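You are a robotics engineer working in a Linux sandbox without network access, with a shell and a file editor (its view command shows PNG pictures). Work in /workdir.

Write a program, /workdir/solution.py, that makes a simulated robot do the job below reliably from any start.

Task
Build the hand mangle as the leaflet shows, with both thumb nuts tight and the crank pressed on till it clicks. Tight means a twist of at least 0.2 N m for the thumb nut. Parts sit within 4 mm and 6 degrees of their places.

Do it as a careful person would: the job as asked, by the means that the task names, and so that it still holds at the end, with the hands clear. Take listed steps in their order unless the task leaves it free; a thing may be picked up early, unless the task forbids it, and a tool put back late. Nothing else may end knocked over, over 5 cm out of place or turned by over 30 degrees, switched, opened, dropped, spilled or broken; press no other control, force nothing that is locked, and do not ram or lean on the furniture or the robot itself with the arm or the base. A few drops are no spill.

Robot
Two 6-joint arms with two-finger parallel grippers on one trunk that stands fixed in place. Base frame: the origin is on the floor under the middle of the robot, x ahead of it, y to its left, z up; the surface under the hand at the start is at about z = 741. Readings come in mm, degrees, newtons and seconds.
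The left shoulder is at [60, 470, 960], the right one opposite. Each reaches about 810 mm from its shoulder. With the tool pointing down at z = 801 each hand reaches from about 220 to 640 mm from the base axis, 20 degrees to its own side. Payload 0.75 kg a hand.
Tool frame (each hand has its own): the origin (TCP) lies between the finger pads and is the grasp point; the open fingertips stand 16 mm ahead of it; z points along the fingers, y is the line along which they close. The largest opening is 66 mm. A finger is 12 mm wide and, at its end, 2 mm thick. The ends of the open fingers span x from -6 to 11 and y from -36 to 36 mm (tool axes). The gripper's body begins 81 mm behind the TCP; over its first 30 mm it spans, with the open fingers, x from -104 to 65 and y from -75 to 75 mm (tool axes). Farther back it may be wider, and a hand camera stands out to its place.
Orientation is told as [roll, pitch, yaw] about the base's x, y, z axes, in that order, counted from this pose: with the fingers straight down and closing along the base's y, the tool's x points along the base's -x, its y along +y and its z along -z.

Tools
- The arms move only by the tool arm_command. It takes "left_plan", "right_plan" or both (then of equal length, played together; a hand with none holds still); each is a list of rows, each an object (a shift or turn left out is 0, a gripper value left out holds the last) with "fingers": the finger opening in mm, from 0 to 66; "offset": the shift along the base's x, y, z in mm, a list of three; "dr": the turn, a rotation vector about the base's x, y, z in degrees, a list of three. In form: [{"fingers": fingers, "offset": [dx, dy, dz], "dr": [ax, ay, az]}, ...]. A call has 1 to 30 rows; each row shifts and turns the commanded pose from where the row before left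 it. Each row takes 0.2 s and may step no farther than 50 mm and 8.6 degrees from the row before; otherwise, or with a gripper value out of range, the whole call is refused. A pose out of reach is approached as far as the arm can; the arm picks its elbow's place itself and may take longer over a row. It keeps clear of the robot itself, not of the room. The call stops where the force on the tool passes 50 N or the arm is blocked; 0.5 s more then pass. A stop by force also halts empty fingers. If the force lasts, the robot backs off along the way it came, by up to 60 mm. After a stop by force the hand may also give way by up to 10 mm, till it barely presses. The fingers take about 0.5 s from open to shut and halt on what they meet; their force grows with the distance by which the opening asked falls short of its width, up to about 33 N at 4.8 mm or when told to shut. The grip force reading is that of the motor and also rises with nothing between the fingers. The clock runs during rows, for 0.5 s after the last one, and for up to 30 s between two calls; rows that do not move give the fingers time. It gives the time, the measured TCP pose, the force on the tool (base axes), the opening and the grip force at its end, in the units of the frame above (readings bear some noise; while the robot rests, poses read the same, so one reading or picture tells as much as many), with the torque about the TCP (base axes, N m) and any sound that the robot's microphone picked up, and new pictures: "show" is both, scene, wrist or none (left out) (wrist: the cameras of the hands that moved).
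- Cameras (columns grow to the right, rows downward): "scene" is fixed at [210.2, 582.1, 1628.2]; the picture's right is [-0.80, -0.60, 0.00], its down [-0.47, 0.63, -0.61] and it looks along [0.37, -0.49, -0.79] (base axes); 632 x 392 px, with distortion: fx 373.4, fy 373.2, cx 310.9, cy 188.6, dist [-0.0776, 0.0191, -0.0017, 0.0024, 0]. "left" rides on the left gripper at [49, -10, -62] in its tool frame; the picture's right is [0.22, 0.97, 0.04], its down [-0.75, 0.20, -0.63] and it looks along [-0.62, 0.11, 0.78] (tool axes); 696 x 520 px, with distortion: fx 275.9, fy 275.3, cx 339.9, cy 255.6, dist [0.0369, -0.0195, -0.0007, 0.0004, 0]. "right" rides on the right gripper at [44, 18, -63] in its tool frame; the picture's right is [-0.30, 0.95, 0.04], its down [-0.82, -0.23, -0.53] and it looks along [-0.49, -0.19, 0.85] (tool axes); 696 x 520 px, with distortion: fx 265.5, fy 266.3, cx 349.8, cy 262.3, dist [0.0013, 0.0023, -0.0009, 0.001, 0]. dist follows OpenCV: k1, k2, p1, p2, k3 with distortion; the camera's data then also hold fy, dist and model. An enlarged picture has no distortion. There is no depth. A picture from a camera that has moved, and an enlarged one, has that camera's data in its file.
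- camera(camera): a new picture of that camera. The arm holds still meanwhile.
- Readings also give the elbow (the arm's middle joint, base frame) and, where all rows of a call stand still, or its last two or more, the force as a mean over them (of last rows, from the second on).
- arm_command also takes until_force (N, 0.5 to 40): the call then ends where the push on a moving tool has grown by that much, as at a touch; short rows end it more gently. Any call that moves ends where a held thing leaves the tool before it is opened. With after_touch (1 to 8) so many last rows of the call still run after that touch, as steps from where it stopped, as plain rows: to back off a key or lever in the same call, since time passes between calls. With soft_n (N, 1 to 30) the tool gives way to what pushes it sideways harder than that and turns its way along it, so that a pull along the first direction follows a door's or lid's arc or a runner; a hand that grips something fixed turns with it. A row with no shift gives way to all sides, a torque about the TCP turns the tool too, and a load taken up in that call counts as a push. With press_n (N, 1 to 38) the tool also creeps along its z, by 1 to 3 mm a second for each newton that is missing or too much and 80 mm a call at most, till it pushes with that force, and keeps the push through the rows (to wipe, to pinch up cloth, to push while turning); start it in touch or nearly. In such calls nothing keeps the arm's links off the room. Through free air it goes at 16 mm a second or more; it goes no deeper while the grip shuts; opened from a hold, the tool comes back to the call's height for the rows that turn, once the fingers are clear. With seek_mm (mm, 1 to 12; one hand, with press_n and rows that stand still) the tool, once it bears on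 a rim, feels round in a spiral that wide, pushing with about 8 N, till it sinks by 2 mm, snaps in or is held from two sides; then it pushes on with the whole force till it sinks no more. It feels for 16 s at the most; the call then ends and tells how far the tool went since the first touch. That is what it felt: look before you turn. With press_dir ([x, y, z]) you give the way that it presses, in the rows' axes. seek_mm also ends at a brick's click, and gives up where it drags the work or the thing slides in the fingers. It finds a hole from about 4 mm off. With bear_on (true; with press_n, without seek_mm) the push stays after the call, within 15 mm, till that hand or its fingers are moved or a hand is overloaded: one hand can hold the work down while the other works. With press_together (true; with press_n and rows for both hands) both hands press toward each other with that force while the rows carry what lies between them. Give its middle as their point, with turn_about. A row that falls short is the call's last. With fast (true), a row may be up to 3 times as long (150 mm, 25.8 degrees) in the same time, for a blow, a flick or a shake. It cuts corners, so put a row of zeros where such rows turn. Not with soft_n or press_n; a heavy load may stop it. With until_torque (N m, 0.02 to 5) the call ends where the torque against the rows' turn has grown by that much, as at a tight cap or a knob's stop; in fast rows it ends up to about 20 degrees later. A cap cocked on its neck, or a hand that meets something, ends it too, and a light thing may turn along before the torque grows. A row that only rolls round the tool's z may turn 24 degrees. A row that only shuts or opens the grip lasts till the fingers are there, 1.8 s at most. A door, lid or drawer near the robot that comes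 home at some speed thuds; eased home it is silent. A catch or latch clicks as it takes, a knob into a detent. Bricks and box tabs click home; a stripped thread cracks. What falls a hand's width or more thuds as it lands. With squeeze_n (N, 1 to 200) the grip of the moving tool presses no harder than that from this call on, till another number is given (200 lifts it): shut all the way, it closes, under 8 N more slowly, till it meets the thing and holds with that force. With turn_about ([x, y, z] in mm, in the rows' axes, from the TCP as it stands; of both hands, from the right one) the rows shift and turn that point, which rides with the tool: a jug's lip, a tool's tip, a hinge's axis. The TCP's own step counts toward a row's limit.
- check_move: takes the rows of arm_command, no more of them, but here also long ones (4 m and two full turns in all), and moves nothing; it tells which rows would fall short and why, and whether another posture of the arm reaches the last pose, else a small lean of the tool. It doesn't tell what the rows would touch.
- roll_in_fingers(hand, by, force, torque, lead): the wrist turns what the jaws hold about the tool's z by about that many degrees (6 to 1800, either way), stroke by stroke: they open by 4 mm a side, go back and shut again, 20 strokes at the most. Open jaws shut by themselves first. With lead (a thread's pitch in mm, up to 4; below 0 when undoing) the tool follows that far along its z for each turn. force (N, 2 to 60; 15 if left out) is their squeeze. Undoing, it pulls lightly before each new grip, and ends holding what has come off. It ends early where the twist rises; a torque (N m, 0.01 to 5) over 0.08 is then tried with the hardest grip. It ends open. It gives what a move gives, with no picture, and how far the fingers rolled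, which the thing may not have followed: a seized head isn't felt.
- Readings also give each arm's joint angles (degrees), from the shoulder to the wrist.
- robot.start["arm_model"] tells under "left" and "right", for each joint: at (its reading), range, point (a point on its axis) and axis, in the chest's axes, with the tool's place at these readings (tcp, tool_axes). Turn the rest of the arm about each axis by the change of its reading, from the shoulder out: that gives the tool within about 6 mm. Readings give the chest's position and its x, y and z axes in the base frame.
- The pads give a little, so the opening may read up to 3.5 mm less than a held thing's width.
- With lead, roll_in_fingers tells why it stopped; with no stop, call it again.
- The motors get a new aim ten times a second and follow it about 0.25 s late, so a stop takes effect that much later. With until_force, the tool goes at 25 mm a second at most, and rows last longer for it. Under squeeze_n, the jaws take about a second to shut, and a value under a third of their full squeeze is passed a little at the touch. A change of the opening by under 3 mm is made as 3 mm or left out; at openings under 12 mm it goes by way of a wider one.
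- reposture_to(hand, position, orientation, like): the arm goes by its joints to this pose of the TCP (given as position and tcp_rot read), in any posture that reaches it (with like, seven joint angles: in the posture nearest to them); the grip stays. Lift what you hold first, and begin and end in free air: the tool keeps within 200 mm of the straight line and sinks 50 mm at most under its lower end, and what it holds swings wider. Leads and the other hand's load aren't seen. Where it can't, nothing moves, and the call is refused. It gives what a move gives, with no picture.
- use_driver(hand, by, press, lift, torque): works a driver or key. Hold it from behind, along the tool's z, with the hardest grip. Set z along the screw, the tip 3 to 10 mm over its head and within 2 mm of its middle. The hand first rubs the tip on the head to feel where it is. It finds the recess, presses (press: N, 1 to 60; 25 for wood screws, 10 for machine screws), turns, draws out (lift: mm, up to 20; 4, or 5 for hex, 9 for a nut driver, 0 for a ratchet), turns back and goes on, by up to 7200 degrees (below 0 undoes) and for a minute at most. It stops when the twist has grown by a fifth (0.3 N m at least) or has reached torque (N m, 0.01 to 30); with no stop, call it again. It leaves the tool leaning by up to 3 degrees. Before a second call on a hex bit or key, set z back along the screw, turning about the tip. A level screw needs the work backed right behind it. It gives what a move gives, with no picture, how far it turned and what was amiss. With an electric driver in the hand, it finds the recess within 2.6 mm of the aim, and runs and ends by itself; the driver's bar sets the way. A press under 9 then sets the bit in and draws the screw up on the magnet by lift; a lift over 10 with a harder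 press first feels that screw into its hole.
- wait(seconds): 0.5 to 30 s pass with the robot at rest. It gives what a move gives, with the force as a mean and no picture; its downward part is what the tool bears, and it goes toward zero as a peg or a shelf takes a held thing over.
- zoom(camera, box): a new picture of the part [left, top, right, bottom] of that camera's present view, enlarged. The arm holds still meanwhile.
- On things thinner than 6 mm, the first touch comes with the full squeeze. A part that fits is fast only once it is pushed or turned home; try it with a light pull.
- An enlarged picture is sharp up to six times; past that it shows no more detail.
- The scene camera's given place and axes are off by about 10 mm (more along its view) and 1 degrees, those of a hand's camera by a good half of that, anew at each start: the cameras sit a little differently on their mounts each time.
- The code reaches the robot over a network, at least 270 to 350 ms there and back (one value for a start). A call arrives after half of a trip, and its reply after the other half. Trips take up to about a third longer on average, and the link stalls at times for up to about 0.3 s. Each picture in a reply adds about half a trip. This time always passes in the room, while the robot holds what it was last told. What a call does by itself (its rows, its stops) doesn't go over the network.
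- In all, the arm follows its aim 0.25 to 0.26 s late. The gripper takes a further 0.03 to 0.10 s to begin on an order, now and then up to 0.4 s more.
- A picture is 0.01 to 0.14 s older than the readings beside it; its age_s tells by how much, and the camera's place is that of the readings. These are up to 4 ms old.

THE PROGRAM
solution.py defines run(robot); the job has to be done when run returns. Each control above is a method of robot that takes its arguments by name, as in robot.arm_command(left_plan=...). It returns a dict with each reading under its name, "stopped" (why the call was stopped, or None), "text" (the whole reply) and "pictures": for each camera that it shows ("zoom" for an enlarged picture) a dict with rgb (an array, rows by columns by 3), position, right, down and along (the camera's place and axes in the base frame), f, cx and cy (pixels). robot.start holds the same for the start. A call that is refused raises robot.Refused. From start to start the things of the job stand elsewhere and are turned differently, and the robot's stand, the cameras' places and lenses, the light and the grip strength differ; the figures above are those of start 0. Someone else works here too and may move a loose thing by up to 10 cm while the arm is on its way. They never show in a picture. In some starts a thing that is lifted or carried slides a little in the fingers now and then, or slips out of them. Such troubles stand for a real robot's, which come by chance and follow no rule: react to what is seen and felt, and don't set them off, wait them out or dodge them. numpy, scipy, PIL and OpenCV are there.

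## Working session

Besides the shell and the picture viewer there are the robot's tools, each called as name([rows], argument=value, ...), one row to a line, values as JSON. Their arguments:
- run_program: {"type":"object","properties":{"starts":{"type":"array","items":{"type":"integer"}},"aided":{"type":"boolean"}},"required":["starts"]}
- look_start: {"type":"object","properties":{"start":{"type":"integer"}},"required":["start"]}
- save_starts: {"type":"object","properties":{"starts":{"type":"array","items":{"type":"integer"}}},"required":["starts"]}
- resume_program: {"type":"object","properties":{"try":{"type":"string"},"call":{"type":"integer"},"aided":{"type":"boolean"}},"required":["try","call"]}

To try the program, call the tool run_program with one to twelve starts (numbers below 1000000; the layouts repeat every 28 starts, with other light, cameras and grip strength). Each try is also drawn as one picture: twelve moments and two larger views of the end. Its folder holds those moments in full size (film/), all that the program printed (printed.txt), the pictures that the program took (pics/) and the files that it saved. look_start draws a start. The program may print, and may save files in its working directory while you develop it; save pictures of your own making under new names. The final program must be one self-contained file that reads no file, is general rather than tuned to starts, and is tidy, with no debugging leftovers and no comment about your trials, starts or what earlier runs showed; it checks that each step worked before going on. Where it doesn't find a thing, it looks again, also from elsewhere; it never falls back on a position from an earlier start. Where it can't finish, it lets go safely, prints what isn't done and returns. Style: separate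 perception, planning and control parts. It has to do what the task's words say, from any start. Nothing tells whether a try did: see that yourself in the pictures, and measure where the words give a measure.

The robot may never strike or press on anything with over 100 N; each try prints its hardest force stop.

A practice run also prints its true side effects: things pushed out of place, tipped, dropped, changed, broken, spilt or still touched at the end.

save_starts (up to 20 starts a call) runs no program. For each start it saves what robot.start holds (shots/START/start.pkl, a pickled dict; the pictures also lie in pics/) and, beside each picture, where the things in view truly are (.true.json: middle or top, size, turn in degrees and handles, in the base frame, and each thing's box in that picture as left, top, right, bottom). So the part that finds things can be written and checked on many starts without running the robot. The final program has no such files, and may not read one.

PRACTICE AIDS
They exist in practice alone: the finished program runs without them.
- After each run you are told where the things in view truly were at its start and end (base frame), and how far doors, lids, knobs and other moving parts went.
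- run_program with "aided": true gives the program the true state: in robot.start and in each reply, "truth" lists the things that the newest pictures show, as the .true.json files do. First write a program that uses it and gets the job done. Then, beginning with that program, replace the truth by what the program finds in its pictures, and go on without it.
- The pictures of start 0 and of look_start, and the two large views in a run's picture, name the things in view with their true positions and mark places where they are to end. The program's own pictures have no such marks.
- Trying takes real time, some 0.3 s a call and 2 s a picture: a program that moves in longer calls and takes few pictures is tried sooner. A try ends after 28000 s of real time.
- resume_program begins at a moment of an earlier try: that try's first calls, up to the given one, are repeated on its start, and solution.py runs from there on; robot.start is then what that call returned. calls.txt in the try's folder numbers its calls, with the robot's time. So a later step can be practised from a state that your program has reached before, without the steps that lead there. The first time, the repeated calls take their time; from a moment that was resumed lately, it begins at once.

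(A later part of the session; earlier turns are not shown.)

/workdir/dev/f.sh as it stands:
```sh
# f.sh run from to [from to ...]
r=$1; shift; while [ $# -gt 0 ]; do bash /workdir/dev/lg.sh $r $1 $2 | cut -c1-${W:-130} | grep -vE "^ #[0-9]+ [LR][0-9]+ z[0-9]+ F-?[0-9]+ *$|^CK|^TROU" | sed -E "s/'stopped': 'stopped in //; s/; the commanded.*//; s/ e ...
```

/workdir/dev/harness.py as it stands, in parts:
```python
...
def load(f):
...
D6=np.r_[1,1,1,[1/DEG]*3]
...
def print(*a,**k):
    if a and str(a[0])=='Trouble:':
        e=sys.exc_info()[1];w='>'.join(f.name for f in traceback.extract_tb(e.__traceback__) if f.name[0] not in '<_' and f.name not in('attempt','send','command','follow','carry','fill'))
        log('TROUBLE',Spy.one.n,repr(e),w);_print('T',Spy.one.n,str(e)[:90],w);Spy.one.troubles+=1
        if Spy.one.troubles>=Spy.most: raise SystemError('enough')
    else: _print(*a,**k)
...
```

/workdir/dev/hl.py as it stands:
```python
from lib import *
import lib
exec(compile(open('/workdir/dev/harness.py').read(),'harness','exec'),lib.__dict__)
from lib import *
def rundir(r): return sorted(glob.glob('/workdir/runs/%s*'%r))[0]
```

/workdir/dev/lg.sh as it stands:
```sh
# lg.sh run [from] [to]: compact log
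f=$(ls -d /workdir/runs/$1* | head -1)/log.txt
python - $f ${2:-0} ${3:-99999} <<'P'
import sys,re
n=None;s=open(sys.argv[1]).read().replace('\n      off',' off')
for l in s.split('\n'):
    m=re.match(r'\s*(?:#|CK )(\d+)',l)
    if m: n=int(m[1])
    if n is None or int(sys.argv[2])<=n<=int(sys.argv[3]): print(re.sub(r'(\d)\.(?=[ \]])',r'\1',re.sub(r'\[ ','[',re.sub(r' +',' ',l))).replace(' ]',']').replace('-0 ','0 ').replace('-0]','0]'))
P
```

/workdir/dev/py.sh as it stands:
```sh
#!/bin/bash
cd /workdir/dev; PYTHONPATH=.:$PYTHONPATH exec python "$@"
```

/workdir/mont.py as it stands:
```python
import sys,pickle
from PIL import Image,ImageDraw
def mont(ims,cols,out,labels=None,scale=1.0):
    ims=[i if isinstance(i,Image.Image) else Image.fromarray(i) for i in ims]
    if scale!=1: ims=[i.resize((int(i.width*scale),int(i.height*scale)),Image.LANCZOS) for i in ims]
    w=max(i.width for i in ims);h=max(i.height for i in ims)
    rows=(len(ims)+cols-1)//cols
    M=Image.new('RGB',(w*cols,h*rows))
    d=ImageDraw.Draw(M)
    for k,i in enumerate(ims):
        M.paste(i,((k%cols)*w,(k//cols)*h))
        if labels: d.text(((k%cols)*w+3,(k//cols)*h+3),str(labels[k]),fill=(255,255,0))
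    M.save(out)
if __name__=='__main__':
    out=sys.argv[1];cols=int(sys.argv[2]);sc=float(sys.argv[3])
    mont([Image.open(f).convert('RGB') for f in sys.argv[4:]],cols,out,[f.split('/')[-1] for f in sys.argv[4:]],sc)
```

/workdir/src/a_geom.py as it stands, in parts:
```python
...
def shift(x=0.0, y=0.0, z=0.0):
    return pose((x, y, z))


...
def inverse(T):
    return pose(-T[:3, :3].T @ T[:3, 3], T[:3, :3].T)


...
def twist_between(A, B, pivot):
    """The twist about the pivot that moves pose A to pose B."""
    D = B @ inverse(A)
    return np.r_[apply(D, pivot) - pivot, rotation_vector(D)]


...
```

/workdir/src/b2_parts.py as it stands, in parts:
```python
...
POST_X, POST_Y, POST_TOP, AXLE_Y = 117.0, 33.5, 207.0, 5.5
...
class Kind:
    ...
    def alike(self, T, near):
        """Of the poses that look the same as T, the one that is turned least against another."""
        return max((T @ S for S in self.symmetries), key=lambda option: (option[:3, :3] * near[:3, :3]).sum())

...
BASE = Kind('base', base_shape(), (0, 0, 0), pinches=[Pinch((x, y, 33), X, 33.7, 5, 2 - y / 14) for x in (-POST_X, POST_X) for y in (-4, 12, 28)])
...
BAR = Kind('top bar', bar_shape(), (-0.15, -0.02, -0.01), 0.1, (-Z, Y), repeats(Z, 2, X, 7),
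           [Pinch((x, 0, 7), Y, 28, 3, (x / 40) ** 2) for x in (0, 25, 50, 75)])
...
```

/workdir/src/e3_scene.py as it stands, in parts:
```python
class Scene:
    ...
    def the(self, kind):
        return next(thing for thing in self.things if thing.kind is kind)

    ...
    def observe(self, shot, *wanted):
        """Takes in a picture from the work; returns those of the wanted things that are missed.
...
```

run_program(starts=[20,21,22,23,24,25,26,27,43,45,46,47], aided=false)

```text
start 20: the program ran to its end; ended at 2316 s after 1017 calls; force stops 1, the hardest at 50 N; side effects: none; picture: runs/059_start20/film.png
truly, at the start (base frame, mm): mangle base middle [553.0, -17.0, 788.0], turned -83.0 degrees; drip pan middle [550.0, 199.0, 755.0], turned 177.0 degrees; feed shelf middle [372.0, 31.0, 747.0], turned 17.0 degrees; top bar middle [449.0, 257.0, 752.0], turned -173.0 degrees; long axle roller middle [478.0, 419.0, 767.0], turned 87.0 degrees; short axle roller middle [472.0, 344.0, 767.0], turned 87.0 degrees; square post middle [638.0, -219.0, 843.0], turned -79.0 degrees; beech bearing middle [404.0, -81.0, 756.0], turned 43.0 degrees; red bearing middle [584.0, -281.0, 767.0], turned 12.0 degrees; black bearing middle [650.0, -349.0, 757.0], turned -8.0 degrees; pressure spring middle [503.0, -392.0, 759.0], turned 108.0 degrees; thick washer middle [461.0, -385.0, 755.0], turned -62.0 degrees; square post middle [650.0, -283.0, 843.0], turned 107.0 degrees; beech bearing middle [637.0, -470.0, 760.0], turned -174.0 degrees; red bearing middle [537.0, -519.0, 761.0], turned -173.0 degrees; black bearing middle [436.0, -165.0, 751.0], turned -167.0 degrees
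truly, at the end (base frame, mm): mangle base middle [428.0, 5.0, 788.0], turned -82.0 degrees; drip pan middle [434.0, 4.0, 761.0], turned 98.0 degrees; feed shelf middle [425.0, -563.0, 747.0], turned -180.0 degrees; top bar middle [463.0, 8.0, 919.0], turned 98.0 degrees; long axle roller middle [436.0, -9.0, 816.0], turned -172.0 degrees; short axle roller middle [434.0, 5.0, 861.0], turned 8.0 degrees; square post middle [446.0, 125.0, 849.0], turned 8.0 degrees; beech bearing middle [432.0, 123.0, 800.0], turned -82.0 degrees; red bearing middle [432.0, 123.0, 839.0], turned -82.0 degrees; black bearing middle [464.0, -109.0, 873.0], turned -82.0 degrees; pressure spring middle [478.0, -108.0, 898.0], turned -41.0 degrees; thick washer middle [461.0, -384.0, 755.0], turned -62.0 degrees; square post middle [477.0, -107.0, 849.0], turned -172.0 degrees; beech bearing middle [463.0, -109.0, 800.0], turned -82.0 degrees; red bearing middle [463.0, -109.0, 839.0], turned -82.0 degrees; black bearing middle [432.0, 123.0, 873.0], turned -82.0 degrees
T 59 the right camera doesn't show the black bearing in its place make_room>lay_out>pick>reach_for>close_in>look
T 139 stopped in row 7 (right hand): the held thing left the tool; the commanded pose is now the make_room>lay_out>put>bring_over>travel
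T 372 the fingers are held up on their way round the beech bearing pick>reach_for>close_in
T 415 stopped in row 5 (left hand): the force on the tool passed its limit at 50 N (the readings put>bring_over>travel
T 461 stopped in row 4 (right hand): the held thing left the tool; the commanded pose is now the pick>glide>push
T 774 the top bar doesn't sit in its place put>check_seat
T 786 stopped in row 1 (left hand): the held thing left the tool; the commanded pose is now the  pick>draw_up>push
T 838 no hand can bring the top bar to its place clear_way
T 886 no hand can bring the top bar to its place clear_way
T 934 no hand can bring the top bar to its place clear_way
T 982 no hand can bring the top bar to its place clear_way
T 1017 no hand can bring the top bar to its place clear_way
["a top bar isn't in its place", "a washer isn't in its place", "a washer isn't in its place"]
calls 1017 time 2315.6 cpu 673 MB 357

start 21: the program ran to its end; ended at 2315 s after 1149 calls; force stops 0; side effects: none; picture: runs/059_start21/film.png
truly, at the start (base frame, mm): mangle base middle [538.0, 3.0, 791.0], turned -104.0 degrees; drip pan middle [617.0, 249.0, 759.0], turned 173.0 degrees; feed shelf middle [388.0, 41.0, 750.0], turned -92.0 degrees; top bar middle [519.0, 326.0, 756.0], turned 177.0 degrees; long axle roller middle [547.0, 399.0, 771.0], turned 83.0 degrees; short axle roller middle [558.0, 473.0, 771.0], turned 83.0 degrees; square post middle [604.0, -212.0, 846.0], turned 164.0 degrees; beech bearing middle [453.0, -173.0, 765.0], turned -128.0 degrees; red bearing middle [446.0, -371.0, 771.0], turned -124.0 degrees; black bearing middle [539.0, -514.0, 754.0], turned -142.0 degrees; pressure spring middle [431.0, -303.0, 763.0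], turned 77.0 degrees; thick washer middle [384.0, -315.0, 759.0], turned -100.0 degrees; square post middle [595.0, -276.0, 846.0], turned 83.0 degrees; beech bearing middle [521.0, -253.0, 765.0], turned -133.0 degrees; red bearing middle [316.0, -100.0, 765.0], turned 142.0 degrees; black bearing middle [318.0, -201.0, 760.0], turned -61.0 degrees
truly, at the end (base frame, mm): mangle base middle [472.0, 60.0, 791.0], turned -109.0 degrees; drip pan middle [475.0, 58.0, 765.0], turned 72.0 degrees; feed shelf middle [517.0, 567.0, 750.0], turned -180.0 degrees; top bar middle [505.0, 47.0, 923.0], turned 71.0 degrees; long axle roller middle [474.0, 45.0, 820.0], turned 161.0 degrees; short axle roller middle [478.0, 58.0, 865.0], turned 161.0 degrees; square post middle [541.0, 160.0, 852.0], turned -109.0 degrees; beech bearing middle [528.0, 165.0, 804.0], turned -109.0 degrees; red bearing middle [453.0, -57.0, 843.0], turned 71.0 degrees; black bearing middle [454.0, -58.0, 877.0], turned -109.0 degrees; pressure spring middle [467.0, -63.0, 902.0], turned 141.0 degrees; thick washer middle [542.0, 160.0, 932.0], turned -70.0 degrees; square post middle [467.0, -62.0, 852.0], turned 161.0 degrees; beech bearing middle [453.0, -57.0, 804.0], turned -109.0 degrees; red bearing middle [528.0, 164.0, 843.0], turned -109.0 degrees; black bearing middle [529.0, 164.0, 877.0], turned -109.0 degrees
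T 85 the left camera doesn't show the drip pan in its place pick>look
T 87 stopped in row 1 (left hand): the held thing left the tool; the commanded pose is now the  free_hands>lay_aside>travel
T 238 the square post has moved in the fingers put>lower>rub>watch
T 363 the right camera doesn't show the beech bearing in its place pick>reach_for>close_in>look
T 510 stopped in row 4 (right hand): the held thing left the tool; the commanded pose is now the put>bring_over>travel
T 865 the right camera doesn't show the washer in its place pick>reach_for>close_in>look
T 913 the right camera doesn't show the washer in its place pick>reach_for>close_in>look
T 960 the right camera doesn't show the washer in its place pick>reach_for>close_in>look
T 1007 the right camera doesn't show the washer in its place pick>reach_for>close_in>look
T 1054 the right camera doesn't show the washer in its place pick>reach_for>close_in>look
T 1101 the right camera doesn't show the washer in its place pick>reach_for>close_in>look
T 1148 the right camera doesn't show the washer in its place pick>reach_for>close_in>look
["a washer isn't in its place", "a thumb nut isn't in its place", "a thumb nut isn't in its place"]
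calls 1149 time 2315.3 cpu 396 MB 365

start 22: the program ran to its end; ended at 1010 s after 494 calls; force stops 0; side effects: none; picture: runs/059_start22/film.png
truly, at the start (base frame, mm): mangle base middle [528.0, -2.0, 789.0], turned -81.0 degrees; drip pan middle [543.0, 251.0, 757.0], turned -175.0 degrees; feed shelf middle [353.0, 107.0, 748.0], turned -31.0 degrees; top bar middle [458.0, 323.0, 754.0], turned 179.0 degrees; long axle roller middle [441.0, 459.0, 769.0], turned 95.0 degrees; short axle roller middle [445.0, 384.0, 769.0], turned 95.0 degrees; square post middle [626.0, -194.0, 844.0], turned 95.0 degrees; beech bearing middle [414.0, -135.0, 757.0], turned 154.0 degrees; red bearing middle [538.0, -268.0, 769.0], turned -3.0 degrees; black bearing middle [601.0, -402.0, 758.0], turned 29.0 degrees; pressure spring middle [359.0, -366.0, 761.0], turned -136.0 degrees; thick washer middle [435.0, -343.0, 757.0], turned 101.0 degrees; square post middle [632.0, -259.0, 844.0], turned 8.0 degrees; beech bearing middle [693.0, -350.0, 760.0], turned 175.0 degrees; red bearing middle [397.0, -49.0, 763.0], turned -101.0 degrees; black bearing middle [469.0, -490.0, 752.0], turned -48.0 degrees
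truly, at the end (base frame, mm): mangle base middle [441.0, 37.0, 789.0], turned -87.0 degrees; drip pan middle [447.0, 36.0, 763.0], turned -87.0 degrees; feed shelf middle [381.0, 255.0, 754.0], turned -179.0 degrees; top bar middle [458.0, 323.0, 754.0], turned 179.0 degrees; long axle roller middle [441.0, 459.0, 769.0], turned 95.0 degrees; short axle roller middle [445.0, 384.0, 769.0], turned 95.0 degrees; square post middle [467.0, 156.0, 850.0], turned -86.0 degrees; beech bearing middle [454.0, 154.0, 802.0], turned -86.0 degrees; red bearing middle [538.0, -268.0, 769.0], turned -3.0 degrees; black bearing middle [601.0, -402.0, 758.0], turned 29.0 degrees; pressure spring middle [359.0, -366.0, 761.0], turned -136.0 degrees; thick washer middle [435.0, -343.0, 757.0], turned 101.0 degrees; square post middle [481.0, -78.0, 850.0], turned 4.0 degrees; beech bearing middle [813.0, -262.0, 756.0], turned -147.0 degrees; red bearing middle [408.0, 550.0, 763.0], turned 60.0 degrees; black bearing middle [469.0, -490.0, 752.0], turned -48.0 degrees
T 92 the fingers are held up on their way round the base make_room>slide_base>reach_for>close_in
T 278 stopped in row 5 (right hand): the held thing left the tool; the commanded pose is now the put>bring_over>travel
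T 323 no hand can bring the beech bearing to its place clear_way
T 358 no hand can bring the beech bearing to its place clear_way
T 392 no hand can bring the beech bearing to its place clear_way
T 426 no hand can bring the beech bearing to its place clear_way
T 460 no hand can bring the beech bearing to its place clear_way
T 494 no hand can bring the beech bearing to its place clear_way
["a beech bearing isn't in its place", "a long axle roller isn't in its place", "a red bearing isn't in its place"]
calls 494 time 1010.2 cpu 178 MB 338

start 23: the program ran to its end; ended at 1923 s after 873 calls; force stops 1, the hardest at 50 N; side effects: none; picture: runs/059_start23/film.png
truly, at the start (base frame, mm): mangle base middle [528.0, -144.0, 782.0], turned -94.0 degrees; drip pan middle [625.0, 68.0, 750.0], turned 178.0 degrees; feed shelf middle [445.0, 62.0, 747.0], turned 178.0 degrees; top bar middle [530.0, 147.0, 747.0], turned -176.0 degrees; long axle roller middle [546.0, 285.0, 762.0], turned 88.0 degrees; short axle roller middle [542.0, 210.0, 762.0], turned 88.0 degrees; square post middle [592.0, -423.0, 837.0], turned -121.0 degrees; beech bearing middle [291.0, -545.0, 756.0], turned 12.0 degrees; red bearing middle [485.0, -433.0, 762.0], turned -140.0 degrees; black bearing middle [623.0, -240.0, 745.0], turned 4.0 degrees; pressure spring middle [422.0, -465.0, 754.0], turned 141.0 degrees; thick washer middle [354.0, -464.0, 750.0], turned 78.0 degrees; square post middle [567.0, -483.0, 837.0], turned 67.0 degrees; beech bearing middle [466.0, -613.0, 756.0], turned 110.0 degrees; red bearing middle [356.0, -76.0, 756.0], turned 161.0 degrees; black bearing middle [359.0, -213.0, 745.0], turned 47.0 degrees
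truly, at the end (base frame, mm): mangle base middle [456.0, -184.0, 782.0], turned -67.0 degrees; drip pan middle [460.0, -182.0, 756.0], turned 113.0 degrees; feed shelf middle [446.0, 62.0, 747.0], turned 178.0 degrees; top bar middle [486.0, -171.0, 914.0], turned 113.0 degrees; long axle roller middle [466.0, -196.0, 811.0], turned -157.0 degrees; short axle roller middle [460.0, -183.0, 856.0], turned 23.0 degrees; square post middle [441.0, -64.0, 843.0], turned 23.0 degrees; beech bearing middle [428.0, -69.0, 795.0], turned -67.0 degrees; red bearing middle [519.0, -284.0, 834.0], turned -66.0 degrees; black bearing middle [429.0, -70.0, 868.0], turned -67.0 degrees; pressure spring middle [531.0, -279.0, 893.0], turned 137.0 degrees; thick washer middle [400.0, -147.0, 758.0], turned -70.0 degrees; square post middle [532.0, -279.0, 843.0], turned 113.0 degrees; beech bearing middle [519.0, -285.0, 795.0], turned -67.0 degrees; red bearing middle [429.0, -69.0, 834.0], turned -67.0 degrees; black bearing middle [519.0, -284.0, 868.0], turned -67.0 degrees
T 69 the left hand can't take hold of the base make_room>slide_base>plan_base_grips
T 69 the left hand can't take hold of the base make_room>slide_base>plan_base_grips
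T 69 the left hand can't take hold of the base make_room>slide_base>plan_base_grips
T 69 the left hand can't take hold of the base make_room>slide_base>plan_base_grips
T 106 the left hand can't take hold of the base make_room>slide_base>plan_base_grips
T 106 the left hand can't take hold of the base make_room>slide_base>plan_base_grips
T 666 the washer doesn't sit in its place put>check_seat
T 675 the fingers close to 31 mm on the washer pick>grip
T 739 the fingers close to 31 mm on the washer pick>grip
T 802 the fingers close to 31 mm on the washer pick>grip
T 869 no hand gets a useful hold of the washer 
T 870 no hand gets a useful hold of the washer 
T 871 stopped in row 5 (right hand): the force on the tool passed its limit at 50 N (the reading free_hands>lay_aside>travel
T 872 stopped in row 8 (right hand): the held thing left the tool; the commanded pose is now the stand_clear>free_hands>lay_aside>travel
T 873 the washer has slipped out of the fingers stand_clear>park>travel
["a washer isn't in its place", "a washer isn't in its place", "a thumb nut isn't in its place"]
calls 873 time 1923.0 cpu 370 MB 377

start 24: the program ran to its end; ended at 1717 s after 921 calls; force stops 0; side effects: none; picture: runs/059_start24/film.png
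truly, at the start (base frame, mm): mangle base middle [508.0, -72.0, 784.0], turned -94.0 degrees; drip pan middle [571.0, 137.0, 751.0], turned 175.0 degrees; feed shelf middle [360.0, 96.0, 743.0], turned 165.0 degrees; top bar middle [504.0, 230.0, 748.0], turned 167.0 degrees; long axle roller middle [518.0, 363.0, 763.0], turned 82.0 degrees; short axle roller middle [505.0, 288.0, 763.0], turned 81.0 degrees; square post middle [549.0, -304.0, 839.0], turned -90.0 degrees; beech bearing middle [467.0, -272.0, 758.0], turned -133.0 degrees; red bearing middle [513.0, -432.0, 764.0], turned 169.0 degrees; black bearing middle [615.0, -427.0, 747.0], turned 32.0 degrees; pressure spring middle [366.0, -429.0, 755.0], turned 94.0 degrees; thick washer middle [326.0, -403.0, 751.0], turned 83.0 degrees; square post middle [539.0, -369.0, 839.0], turned -107.0 degrees; beech bearing middle [469.0, -341.0, 758.0], turned -129.0 degrees; red bearing middle [320.0, -530.0, 761.0], turned 160.0 degrees; black bearing middle [395.0, -328.0, 753.0], turned 173.0 degrees
truly, at the end (base frame, mm): mangle base middle [393.0, -34.0, 784.0], turned -97.0 degrees; feed shelf middle [344.0, -28.0, 827.0], turned -97.0 degrees; top bar middle [426.0, -38.0, 916.0], turned 83.0 degrees; long axle roller middle [396.0, -47.0, 813.0], turned -7.0 degrees; short axle roller middle [399.0, -34.0, 857.0], turned 173.0 degrees; beech bearing middle [427.0, 80.0, 797.0], turned -101.0 degrees; red bearing middle [428.0, 80.0, 836.0], turned -101.0 degrees; thick washer middle [441.0, 77.0, 925.0], turned 8.0 degrees; beech bearing middle [397.0, -153.0, 797.0], turned -97.0 degrees; red bearing middle [397.0, -153.0, 836.0], turned -98.0 degrees; black bearing middle [428.0, 80.0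, 869.0], turned -100.0 degrees; thumb nut middle [441.0, 77.0, 935.0], turned -115.0 degrees; mangle crank middle [377.0, -213.0, 786.0], turned -7.0 degrees; bearing board middle [405.0, -384.0, 751.0], turned -98.0 degrees
[]
calls 921 time 1716.7 cpu 183 MB 391

start 25: the program ran to its end; ended at 1877 s after 908 calls; force stops 0; side effects: none; picture: runs/059_start25/film.png
truly, at the start (base frame, mm): mangle base middle [528.0, 23.0, 786.0], turned -90.0 degrees; drip pan middle [365.0, 86.0, 747.0], turned -6.0 degrees; feed shelf middle [417.0, 255.0, 751.0], turned 175.0 degrees; top bar middle [530.0, 299.0, 750.0], turned 175.0 degrees; long axle roller middle [530.0, 461.0, 765.0], turned 85.0 degrees; short axle roller middle [521.0, 387.0, 765.0], turned 85.0 degrees; square post middle [599.0, -209.0, 841.0], turned -175.0 degrees; beech bearing middle [429.0, -508.0, 754.0], turned -153.0 degrees; red bearing middle [533.0, -200.0, 766.0], turned -121.0 degrees; black bearing middle [494.0, -273.0, 755.0], turned 27.0 degrees; pressure spring middle [444.0, -335.0, 757.0], turned -148.0 degrees; thick washer middle [386.0, -324.0, 753.0], turned 59.0 degrees; square post middle [581.0, -249.0, 841.0], turned -90.0 degrees; beech bearing middle [492.0, -382.0, 760.0], turned 66.0 degrees; red bearing middle [422.0, -179.0, 766.0], turned 79.0 degrees; black bearing middle [269.0, -349.0, 749.0], turned -12.0 degrees
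truly, at the end (base frame, mm): mangle base middle [436.0, 51.0, 786.0], turned -95.0 degrees; drip pan middle [442.0, 49.0, 759.0], turned 85.0 degrees; feed shelf middle [417.0, 255.0, 751.0], turned 175.0 degrees; top bar middle [472.0, 47.0, 918.0], turned 85.0 degrees; long axle roller middle [440.0, 37.0, 815.0], turned 175.0 degrees; short axle roller middle [443.0, 52.0, 859.0], turned 175.0 degrees; square post middle [480.0, 164.0, 847.0], turned -5.0 degrees; beech bearing middle [446.0, -67.0, 799.0], turned -94.0 degrees; red bearing middle [447.0, -67.0, 838.0], turned -94.0 degrees; black bearing middle [466.0, 166.0, 871.0], turned -95.0 degrees; pressure spring middle [481.0, 164.0, 897.0], turned -69.0 degrees; thick washer middle [314.0, -51.0, 739.0], turned 83.0 degrees; square post middle [461.0, -69.0, 847.0], turned -95.0 degrees; beech bearing middle [465.0, 166.0, 799.0], turned -95.0 degrees; red bearing middle [466.0, 166.0, 838.0], turned -95.0 degrees; black bearing middle [447.0, -67.0, 871.0], turned -96.0 degrees
T 441 the right camera doesn't show the black bearing in its place pick>reach_for>close_in>look
T 498 the fingers are held up on their way round the black bearing pick>reach_for>close_in
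T 701 no hand can bring the washer to its place clear_way
T 738 no hand can bring the washer to its place clear_way
T 772 no hand can bring the washer to its place clear_way
T 806 no hand can bring the washer to its place clear_way
T 840 no hand can bring the washer to its place clear_way
T 874 no hand can bring the washer to its place clear_way
T 908 no hand can bring the washer to its place clear_way
["a washer isn't in its place", "a washer isn't in its place", "a thumb nut isn't in its place"]
calls 908 time 1877.1 cpu 568 MB 402

start 26: the program ran to its end; ended at 2023 s after 1083 calls; force stops 0; side effects: none; picture: runs/059_start26/film.png
truly, at the start (base frame, mm): mangle base middle [562.0, -8.0, 779.0], turned -83.0 degrees; drip pan middle [634.0, 202.0, 747.0], turned 158.0 degrees; feed shelf middle [391.0, 81.0, 738.0], turned 30.0 degrees; top bar middle [573.0, 286.0, 744.0], turned 162.0 degrees; long axle roller middle [602.0, 425.0, 759.0], turned 78.0 degrees; short axle roller middle [584.0, 352.0, 759.0], turned 78.0 degrees; square post middle [558.0, -244.0, 834.0], turned -71.0 degrees; beech bearing middle [401.0, -77.0, 747.0], turned -34.0 degrees; red bearing middle [487.0, -280.0, 759.0], turned 89.0 degrees; black bearing middle [419.0, -409.0, 748.0], turned -109.0 degrees; pressure spring middle [401.0, -347.0, 751.0], turned -124.0 degrees; thick washer middle [357.0, -328.0, 747.0], turned 65.0 degrees; square post middle [571.0, -306.0, 834.0], turned 160.0 degrees; beech bearing middle [372.0, -498.0, 747.0], turned -111.0 degrees; red bearing middle [328.0, -61.0, 753.0], turned -103.0 degrees; black bearing middle [623.0, -368.0, 745.0], turned 109.0 degrees
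truly, at the end (base frame, mm): mangle base middle [461.0, 25.0, 779.0], turned -94.0 degrees; drip pan middle [468.0, 24.0, 753.0], turned 86.0 degrees; feed shelf middle [412.0, 28.0, 822.0], turned 86.0 degrees; top bar middle [495.0, 22.0, 911.0], turned 86.0 degrees; long axle roller middle [467.0, 11.0, 808.0], turned 177.0 degrees; short axle roller middle [468.0, 26.0, 853.0], turned -4.0 degrees; beech bearing middle [488.0, 141.0, 792.0], turned -95.0 degrees; red bearing middle [474.0, -93.0, 831.0], turned -94.0 degrees; black bearing middle [474.0, -92.0, 865.0], turned -96.0 degrees; beech bearing middle [473.0, -93.0, 792.0], turned -94.0 degrees; red bearing middle [489.0, 141.0, 831.0], turned -95.0 degrees; black bearing middle [489.0, 141.0, 865.0], turned -95.0 degrees; pressure spring middle [503.0, 140.0, 890.0], turned -22.0 degrees; thumb nut middle [488.0, -94.0, 931.0], turned 165.0 degrees; thumb nut middle [503.0, 140.0, 931.0], turned -122.0 degrees; mangle crank middle [455.0, -155.0, 781.0], turned 176.0 degrees
T 201 the left camera doesn't show the beech bearing in its place pick>reach_for>close_in>look
[]
calls 1083 time 2022.5 cpu 234 MB 328

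start 27: the program ran to its end; ended at 2340 s after 1231 calls; force stops 3, the hardest at 55 N; side effects: none; picture: runs/059_start27/film.png
truly, at the start (base frame, mm): mangle base middle [545.0, -98.0, 791.0], turned -101.0 degrees; drip pan middle [651.0, 95.0, 758.0], turned 172.0 degrees; feed shelf middle [421.0, 54.0, 754.0], turned -92.0 degrees; top bar middle [554.0, 175.0, 755.0], turned 169.0 degrees; long axle roller middle [614.0, 315.0, 770.0], turned 85.0 degrees; short axle roller middle [584.0, 246.0, 770.0], turned 82.0 degrees; square post middle [567.0, -352.0, 846.0], turned 71.0 degrees; beech bearing middle [496.0, -306.0, 765.0], turned -164.0 degrees; red bearing middle [457.0, -377.0, 770.0], turned -123.0 degrees; black bearing middle [445.0, -641.0, 754.0], turned -171.0 degrees; pressure spring middle [372.0, -444.0, 762.0], turned -168.0 degrees; thick washer middle [334.0, -424.0, 758.0], turned 64.0 degrees; square post middle [520.0, -415.0, 846.0], turned 60.0 degrees; beech bearing middle [303.0, -557.0, 759.0], turned -56.0 degrees; red bearing middle [381.0, -105.0, 764.0], turned -174.0 degrees; black bearing middle [323.0, -267.0, 760.0], turned 47.0 degrees
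truly, at the end (base frame, mm): mangle base middle [377.0, -60.0, 791.0], turned -105.0 degrees; drip pan middle [383.0, -63.0, 764.0], turned 75.0 degrees; feed shelf middle [329.0, -46.0, 834.0], turned -105.0 degrees; top bar middle [410.0, -68.0, 923.0], turned 75.0 degrees; long axle roller middle [380.0, -72.0, 820.0], turned 165.0 degrees; short axle roller middle [384.0, -59.0, 864.0], turned -15.0 degrees; square post middle [379.0, -181.0, 852.0], turned -106.0 degrees; beech bearing middle [427.0, 49.0, 804.0], turned -109.0 degrees; red bearing middle [366.0, -177.0, 842.0], turned -107.0 degrees; black bearing middle [366.0, -176.0, 876.0], turned -110.0 degrees; pressure spring middle [440.0, 44.0, 902.0], turned 134.0 degrees; beech bearing middle [365.0, -177.0, 804.0], turned -106.0 degrees; red bearing middle [427.0, 49.0, 842.0], turned -109.0 degrees; black bearing middle [427.0, 49.0, 876.0], turned -109.0 degrees; pressure spring middle [379.0, -181.0, 902.0], turned -27.0 degrees; thick washer middle [380.0, -181.0, 932.0], turned -23.0 degrees
T 233 the right camera doesn't show the square post in its place pick>reach_for>close_in>look
T 419 stopped in row 4 (left hand): the force on the tool passed its limit at 55 N (the readings put>bring_over>travel
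T 537 stopped in row 4 (left hand): the force on the tool passed its limit at 50 N (the readings put>bring_over>travel
T 539 stopped in row 4 (left hand): the force on the tool passed its limit at 50 N (the readings survey>tour>arm_for>park>travel
[]
calls 1231 time 2339.7 cpu 245 MB 394

start 43: the program ran to its end; ended at 2458 s after 1217 calls; force stops 4, the hardest at 50 N; side effects: none; picture: runs/059_start43/film.png
truly, at the start (base frame, mm): mangle base middle [514.0, -31.0, 796.0], turned -68.0 degrees; drip pan middle [541.0, 203.0, 764.0], turned -164.0 degrees; feed shelf middle [379.0, 163.0, 761.0], turned -161.0 degrees; top bar middle [425.0, 241.0, 761.0], turned -161.0 degrees; long axle roller middle [400.0, 387.0, 776.0], turned 106.0 degrees; short axle roller middle [418.0, 314.0, 776.0], turned 106.0 degrees; square post middle [617.0, -196.0, 851.0], turned -162.0 degrees; beech bearing middle [292.0, 38.0, 764.0], turned 125.0 degrees; red bearing middle [527.0, -312.0, 776.0], turned -106.0 degrees; black bearing middle [380.0, -483.0, 765.0], turned -85.0 degrees; pressure spring middle [491.0, -397.0, 768.0], turned 167.0 degrees; thick washer middle [444.0, -402.0, 764.0], turned -77.0 degrees; square post middle [626.0, -287.0, 851.0], turned -157.0 degrees; beech bearing middle [757.0, -288.0, 764.0], turned 151.0 degrees; red bearing middle [483.0, -591.0, 770.0], turned -69.0 degrees; black bearing middle [609.0, -518.0, 759.0], turned -15.0 degrees
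truly, at the end (base frame, mm): mangle base middle [407.0, -40.0, 796.0], turned -71.0 degrees; drip pan middle [413.0, -39.0, 770.0], turned 108.0 degrees; feed shelf middle [360.0, -55.0, 839.0], turned -71.0 degrees; top bar middle [439.0, -29.0, 928.0], turned 109.0 degrees; long axle roller middle [417.0, -50.0, 826.0], turned 19.0 degrees; short axle roller middle [412.0, -37.0, 870.0], turned -161.0 degrees; square post middle [401.0, 82.0, 858.0], turned -163.0 degrees; beech bearing middle [388.0, 78.0, 809.0], turned -75.0 degrees; red bearing middle [388.0, 78.0, 848.0], turned -75.0 degrees; black bearing middle [388.0, 78.0, 882.0], turned -75.0 degrees; pressure spring middle [401.0, 82.0, 907.0], turned 33.0 degrees; square post middle [476.0, -140.0, 858.0], turned -71.0 degrees; beech bearing middle [463.0, -144.0, 809.0], turned -71.0 degrees; red bearing middle [463.0, -144.0, 848.0], turned -72.0 degrees; black bearing middle [464.0, -144.0, 882.0], turned -72.0 degrees; pressure spring middle [477.0, -140.0, 907.0], turned -102.0 degrees
T 250 stopped in row 1 (right hand): the held thing left the tool; the commanded pose is now the put>bring_over>travel
T 503 the short axle roller doesn't go into its place put
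T 530 the short axle roller doesn't go into its place put
T 531 stopped in row 11 (left hand): the force on the tool passed its limit at 50 N (the reading free_hands>lay_aside>travel
T 533 stopped in row 4 (left hand): the force on the tool passed its limit at 50 N (the readings survey>tour>arm_for>park>travel
T 534 stopped in row 4 (left hand): the force on the tool passed its limit at 50 N (the readings free_hands>lay_aside>travel
T 536 stopped in row 5 (left hand): the force on the tool passed its limit at 50 N (the readings survey>tour>arm_for>park>travel
T 1070 stopped in row 13 (right hand): the held thing left the tool; the commanded pose is now th put>bring_over>travel
[]
calls 1217 time 2457.6 cpu 283 MB 459

start 45: the program ran to its end; ended at 2124 s after 1060 calls; force stops 0; side effects: none; picture: runs/059_start45/film.png
truly, at the start (base frame, mm): mangle base middle [506.0, -17.0, 797.0], turned -82.0 degrees; drip pan middle [484.0, 220.0, 765.0], turned -159.0 degrees; feed shelf middle [337.0, 50.0, 756.0], turned -72.0 degrees; top bar middle [398.0, 250.0, 762.0], turned 20.0 degrees; long axle roller middle [360.0, 406.0, 777.0], turned 105.0 degrees; short axle roller middle [378.0, 333.0, 777.0], turned 106.0 degrees; square post middle [609.0, -204.0, 852.0], turned -82.0 degrees; beech bearing middle [365.0, -164.0, 765.0], turned -103.0 degrees; red bearing middle [526.0, -306.0, 777.0], turned -37.0 degrees; black bearing middle [729.0, -340.0, 760.0], turned -129.0 degrees; pressure spring middle [470.0, -355.0, 769.0], turned 24.0 degrees; thick washer middle [431.0, -370.0, 765.0], turned 81.0 degrees; square post middle [621.0, -267.0, 852.0], turned -81.0 degrees; beech bearing middle [471.0, -247.0, 771.0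], turned -96.0 degrees; red bearing middle [400.0, -533.0, 771.0], turned -119.0 degrees; black bearing middle [589.0, -509.0, 760.0], turned 57.0 degrees
truly, at the end (base frame, mm): mangle base middle [407.0, -5.0, 797.0], turned -75.0 degrees; drip pan middle [414.0, -4.0, 771.0], turned 105.0 degrees; feed shelf middle [359.0, -17.0, 840.0], turned -75.0 degrees; top bar middle [441.0, 3.0, 929.0], turned -74.0 degrees; long axle roller middle [417.0, -17.0, 826.0], turned -165.0 degrees; short axle roller middle [413.0, -3.0, 871.0], turned 15.0 degrees; red bearing middle [395.0, 114.0, 849.0], turned -79.0 degrees; black bearing middle [395.0, 114.0, 883.0], turned -79.0 degrees; pressure spring middle [473.0, -110.0, 908.0], turned -139.0 degrees; square post middle [471.0, -109.0, 859.0], turned 15.0 degrees; beech bearing middle [457.0, -113.0, 810.0], turned -74.0 degrees; red bearing middle [457.0, -113.0, 849.0], turned -75.0 degrees; black bearing middle [458.0, -113.0, 883.0], turned -76.0 degrees; thick washer middle [472.0, -110.0, 938.0], turned 99.0 degrees; thumb nut middle [409.0, 116.0, 949.0], turned -42.0 degrees; thumb nut middle [473.0, -110.0, 949.0], turned -110.0 degrees
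T 865 stopped in row 4 (right hand): the arm was blocked; the commanded pose is now the measured put>press_on>press
T 926 the right camera doesn't show the crank in its place hang>swing>reach_for>close_in>look
T 983 the fingers are held up on their way round the crank hang>pick>reach_for>close_in
T 989 the fingers are held up on their way round the crank hang>pick>reach_for>close_in
T 995 the fingers are held up on their way round the crank hang>pick>reach_for>close_in
["a crank isn't in its place"]
calls 1060 time 2123.8 cpu 241 MB 398

start 46: the program ran to its end; ended at 2160 s after 1107 calls; force stops 0; side effects: none; picture: runs/059_start46/film.png
truly, at the start (base frame, mm): mangle base middle [466.0, 59.0, 796.0], turned -86.0 degrees; drip pan middle [515.0, 298.0, 763.0], turned -173.0 degrees; feed shelf middle [294.0, 199.0, 759.0], turned -68.0 degrees; top bar middle [422.0, 360.0, 760.0], turned -166.0 degrees; long axle roller middle [407.0, 415.0, 775.0], turned -82.0 degrees; short axle roller middle [399.0, 490.0, 775.0], turned -82.0 degrees; square post middle [578.0, -162.0, 851.0], turned 93.0 degrees; beech bearing middle [641.0, -303.0, 767.0], turned 14.0 degrees; red bearing middle [480.0, -245.0, 775.0], turned -92.0 degrees; black bearing middle [501.0, -164.0, 765.0], turned 56.0 degrees; pressure spring middle [447.0, -291.0, 767.0], turned 57.0 degrees; thick washer middle [380.0, -304.0, 763.0], turned 114.0 degrees; square post middle [581.0, -227.0, 851.0], turned 7.0 degrees; beech bearing middle [472.0, -452.0, 764.0], turned 168.0 degrees; red bearing middle [325.0, 50.0, 769.0], turned -70.0 degrees; black bearing middle [300.0, -90.0, 759.0], turned -67.0 degrees
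truly, at the end (base frame, mm): mangle base middle [429.0, 48.0, 796.0], turned -94.0 degrees; drip pan middle [435.0, 47.0, 769.0], turned -94.0 degrees; feed shelf middle [380.0, 52.0, 839.0], turned 86.0 degrees; top bar middle [463.0, 46.0, 928.0], turned 86.0 degrees; long axle roller middle [434.0, 35.0, 825.0], turned -3.0 degrees; short axle roller middle [435.0, 49.0, 869.0], turned -3.0 degrees; beech bearing middle [456.0, 164.0, 809.0], turned -95.0 degrees; red bearing middle [441.0, -70.0, 847.0], turned -94.0 degrees; black bearing middle [441.0, -69.0, 881.0], turned -97.0 degrees; beech bearing middle [441.0, -69.0, 809.0], turned -93.0 degrees; red bearing middle [456.0, 164.0, 847.0], turned -95.0 degrees; black bearing middle [456.0, 164.0, 881.0], turned -95.0 degrees; thumb nut middle [470.0, 163.0, 947.0], turned 111.0 degrees; thumb nut middle [455.0, -70.0, 947.0], turned -56.0 degrees; mangle crank middle [422.0, -132.0, 798.0], turned 177.0 degrees; roller board middle [415.0, 380.0, 752.0], turned -82.0 degrees
T 340 the red bearing has moved in the fingers put>lower>watch
T 981 the right camera doesn't show the crank in its place put>look
[]
calls 1107 time 2159.9 cpu 225 MB 409

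start 47: the program ran to its end; ended at 2068 s after 1056 calls; force stops 0; side effects: none; picture: runs/059_start47/film.png
truly, at the start (base frame, mm): mangle base middle [527.0, 28.0, 787.0], turned -80.0 degrees; drip pan middle [466.0, 233.0, 755.0], turned -168.0 degrees; feed shelf middle [352.0, 31.0, 746.0], turned -34.0 degrees; top bar middle [430.0, 287.0, 752.0], turned -171.0 degrees; long axle roller middle [408.0, 435.0, 767.0], turned 99.0 degrees; short axle roller middle [418.0, 361.0, 767.0], turned 99.0 degrees; square post middle [661.0, -191.0, 842.0], turned -88.0 degrees; beech bearing middle [334.0, -239.0, 755.0], turned 163.0 degrees; red bearing middle [525.0, -212.0, 767.0], turned 89.0 degrees; black bearing middle [688.0, -340.0, 756.0], turned -163.0 degrees; pressure spring middle [539.0, -308.0, 759.0], turned 164.0 degrees; thick washer middle [465.0, -335.0, 755.0], turned 90.0 degrees; square post middle [665.0, -256.0, 842.0], turned 93.0 degrees; beech bearing middle [584.0, -262.0, 761.0], turned -32.0 degrees; red bearing middle [436.0, -277.0, 767.0], turned -114.0 degrees; black bearing middle [614.0, -167.0, 756.0], turned 121.0 degrees
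truly, at the end (base frame, mm): mangle base middle [422.0, 17.0, 787.0], turned -80.0 degrees; drip pan middle [428.0, 17.0, 761.0], turned 100.0 degrees; feed shelf middle [372.0, 9.0, 830.0], turned 100.0 degrees; top bar middle [454.0, 24.0, 919.0], turned 100.0 degrees; long axle roller middle [430.0, 4.0, 816.0], turned 11.0 degrees; short axle roller middle [427.0, 19.0, 861.0], turned 10.0 degrees; beech bearing middle [419.0, 137.0, 800.0], turned -83.0 degrees; red bearing middle [419.0, 137.0, 839.0], turned -83.0 degrees; black bearing middle [461.0, -94.0, 873.0], turned -80.0 degrees; square post middle [475.0, -92.0, 849.0], turned -170.0 degrees; beech bearing middle [461.0, -94.0, 800.0], turned -80.0 degrees; red bearing middle [461.0, -95.0, 839.0], turned -79.0 degrees; black bearing middle [419.0, 136.0, 873.0], turned -83.0 degrees; pressure spring middle [474.0, -92.0, 898.0], turned -156.0 degrees; thick washer middle [475.0, -91.0, 928.0], turned -110.0 degrees; thumb nut middle [475.0, -92.0, 939.0], turned 1.0 degrees
T 472 the right camera doesn't show the black bearing in its place pick>reach_for>close_in>look
[]
calls 1056 time 2068.0 cpu 198 MB 402
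```

```bash
cd /workdir/dev; W=160 bash f.sh 059_start20 755 787; ls ../runs/059_start20 | grep look_07[6-8]|tr '\n' ' '; cat lk.py | head -30
```

```text
 #755 L14 z961 F-1 off 1.4,1.3,-0.9
 #756 base 76/205 | bar* 95/294 
 arrived False h 27.1 [-1.4 2.8 27.1 -0.2 0.4 0]
 #757 L2 z948 F0 off 1.7,1.9,-1.7
 #758 L3 z946 F15 off 3.3,-0.6,14.6 r2.1
 #759 base 76/194 | bar* 95/298 d0.1,1.5 | short 79/72
 arrived False h 12.9 [1.1 3 13 0.5 -0.5 0.1]
 #760 L15 z946 F0 off 1.9,0.1,4.1 r0.7
 #761 base 75/196 | bar* 95/297 | short 75/69
 arrived False h 13.0 [0.4 2.4 13 -0.2 -0.3 0]
 #762 L14 z942 F-2 off 1.9,2.5,0.5
 #763 base 76/205 | bar* 97/298 | short 75/75
 arrived False h 9.2 [-2.2 3 9.2 -0.3 0.6 0.2]
 #764 L2 z933 F0 off 1.9,2.9,2.3
 #765 L1 z933 F9 off 2.3,3.1,3.8 r0.8
 #766 base 72/197 | bar* 95/297 | short 79/82
 arrived True h -0.5 [-2.5 2.8 -0.5 -0.2 -0.3 0.3]
 arrived True h -0.5 [-2.5 2.8 -0.5 -0.2 -0.3 0.3]
 #768 L1 z939 F-1 w32.5 
 #769 L6 z994 F0 off 0.8,-0.9,3.8 r1.0
 #770 base 77/274 | bar 75>89/326 d9.7,6.4 
 #772 base 56/60 | bar 78>83/621 d6.7,5.7 | short 72/358 d1.5,0.1
 #774 base 75/320 d1.1,0.1 | bar 79>80/340 d2.9,0.3 | short 87/187
PICK bar left pinch (25, 0, 7) skew [0 0] lean 22/22 from [467.3 4.4 911.9] to [464.7 9.6 911.2] seat t1546
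 #775 L1 z986 F3 w41.5 
 #777 base 76/266 | bar 77>80/387 d1.3,0.7 | post 47/28
 #778 L3 z963 F2 off 2.0,0.7,1.6
 #779 base 72/204 | bar 76>80/521 d1.8,1.2 | post 76/42 d1.5,0.1 | short 67/127 | black 86/49
 #780 L5 z932 F2 off 0.3,-0.6,-0.4
 #781 L1 z931 F9 w27.5 
 #782 L3 z941 F-6 off 0.0,0.0,-2.1
 #783 L2 z951 F-7 off 0.8,-0.2,-2.3
 #784 L2 z959 F-6 off 0.8,0.2,-3.6
 #785 L2 z974 F-4 off 1.3,-0.2,3.8
 #786 L3 z975 F2 {row 1 (left hand): the held thing left the tool
 #787 L1 z975 F1 w14.0 

look_0761.pkl look_0763.pkl look_0766.pkl look_0770.pkl look_0772.pkl look_0774.pkl look_0777.pkl look_0779.pkl "lk.py run n n n: redo looks and draw"
from hl import *
ims=[];a=[x for x in sys.argv[2:] if x[0]!='-'];sc=2 if '-2' in sys.argv else 1
for n in a:
    k,_,n=n.rpartition(':');S,shot,w=load(rundir(sys.argv[1]+('_start'+k if k else ''))+'/look_%04d.pkl'%int(n))
    if '-b' not in sys.argv: S.observe(shot,*w)
    im=cv2.resize(shot.rgb,None,fx=sc,fy=sc,interpolation=cv2.INTER_CUBIC)
    for t in S.things if '-n' not in sys.argv else []:
        if t.kind in FIXTURES: continue
        for x,y in np.rint((Outline(shot,t.kind.shape,t.pose,S.bodies(t),900).pixels+.5)*sc-.5).astype(int): im[y,x]=(255,255,0) if t.holder else (0,255,255)
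    if sc==2:
        c=shot.pixels(shot.hand.tool.pose[:3,3]+15*shot.hand.tool.pose[:3,2]);im=cv2.getRectSubPix(im,(600,520),tuple(np.rint(c*2)+.5))
    ims.append(im)
mont(ims,min(2,len(ims)) if len(ims)<5 else 3,'../m.png',a)
```

```bash
cd /workdir/dev; python lk.py 059 20:766 20:770 20:772 20:774 2>&1 | tail -1; cat > /tmp/a.py <<'E'
from hl import *
lib.log=lambda *a:None
for n in (766,770,772,774,777,779):
    S,shot,w=load(rundir('059_start20')+'/look_%04d.pkl'%n)
    t=S.the(BAR);B=S.the(BASE)
    f=lambda: twist_between(t.kind.alike(shift(0,POST_Y,172.5),inverse(B.pose)@t.pose),inverse(B.pose)@t.pose,np.array([0,POST_Y,179.5]))*D6
    a=f();S.observe(shot,*w);print(n,a,f())
E
./py.sh /tmp/a.py
```

```text
  #0 base 75/333 d1.1,0.1 | bar 79>80/340 d2.9,0.3  | short 87/187
766 [-2.6  2.7 -0.2 -0.1 -0.7  0.3] [-2.8  2.7 -0.5 -0.2 -0.3  0.3]
770 [ 0. -0. -0.  0. -0. -0.] [ 7.5  0.2 -6.  -6.3 -0.2  0.2]
772 [ 7.5  0.1 -6.  -6.3 -0.2  0.2] [ 5.1  2.5 -1.4 -0.9  0.6  0.6]
774 [ 5.2  2.5 -1.4 -0.9  0.6  0.6] [ 5.5  2.1  0.6 -1.1  0.5  0.4]
777 [ 5.5  2.1  0.6 -1.1  0.5  0.4] [ 4.5  3.3  0.9 -1.6  0.2  0.1]
779 [ 4.6  2.4  0.9 -1.6  0.2  0.2] [ 3.4  2.3  0.3 -0.5  0.2  0.1]
```

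View /workdir/m.png

```text
The path /workdir/m.png does not exist. Please provide a valid path.
```

```bash
cd /workdir/dev; python lk.py 059 20:766 20:770 20:772 20:774 2>&1 | tail -1; ls -la ../m.png; grep -n "def mont" -A8 lib.py | cut -c1-200
```

```text
  #0 base 75/333 d1.1,0.1 | bar 79>80/340 d2.9,0.3  | short 87/187
-rw-r--r-- 1 agent agent 1759540 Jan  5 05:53 ../m.png
```

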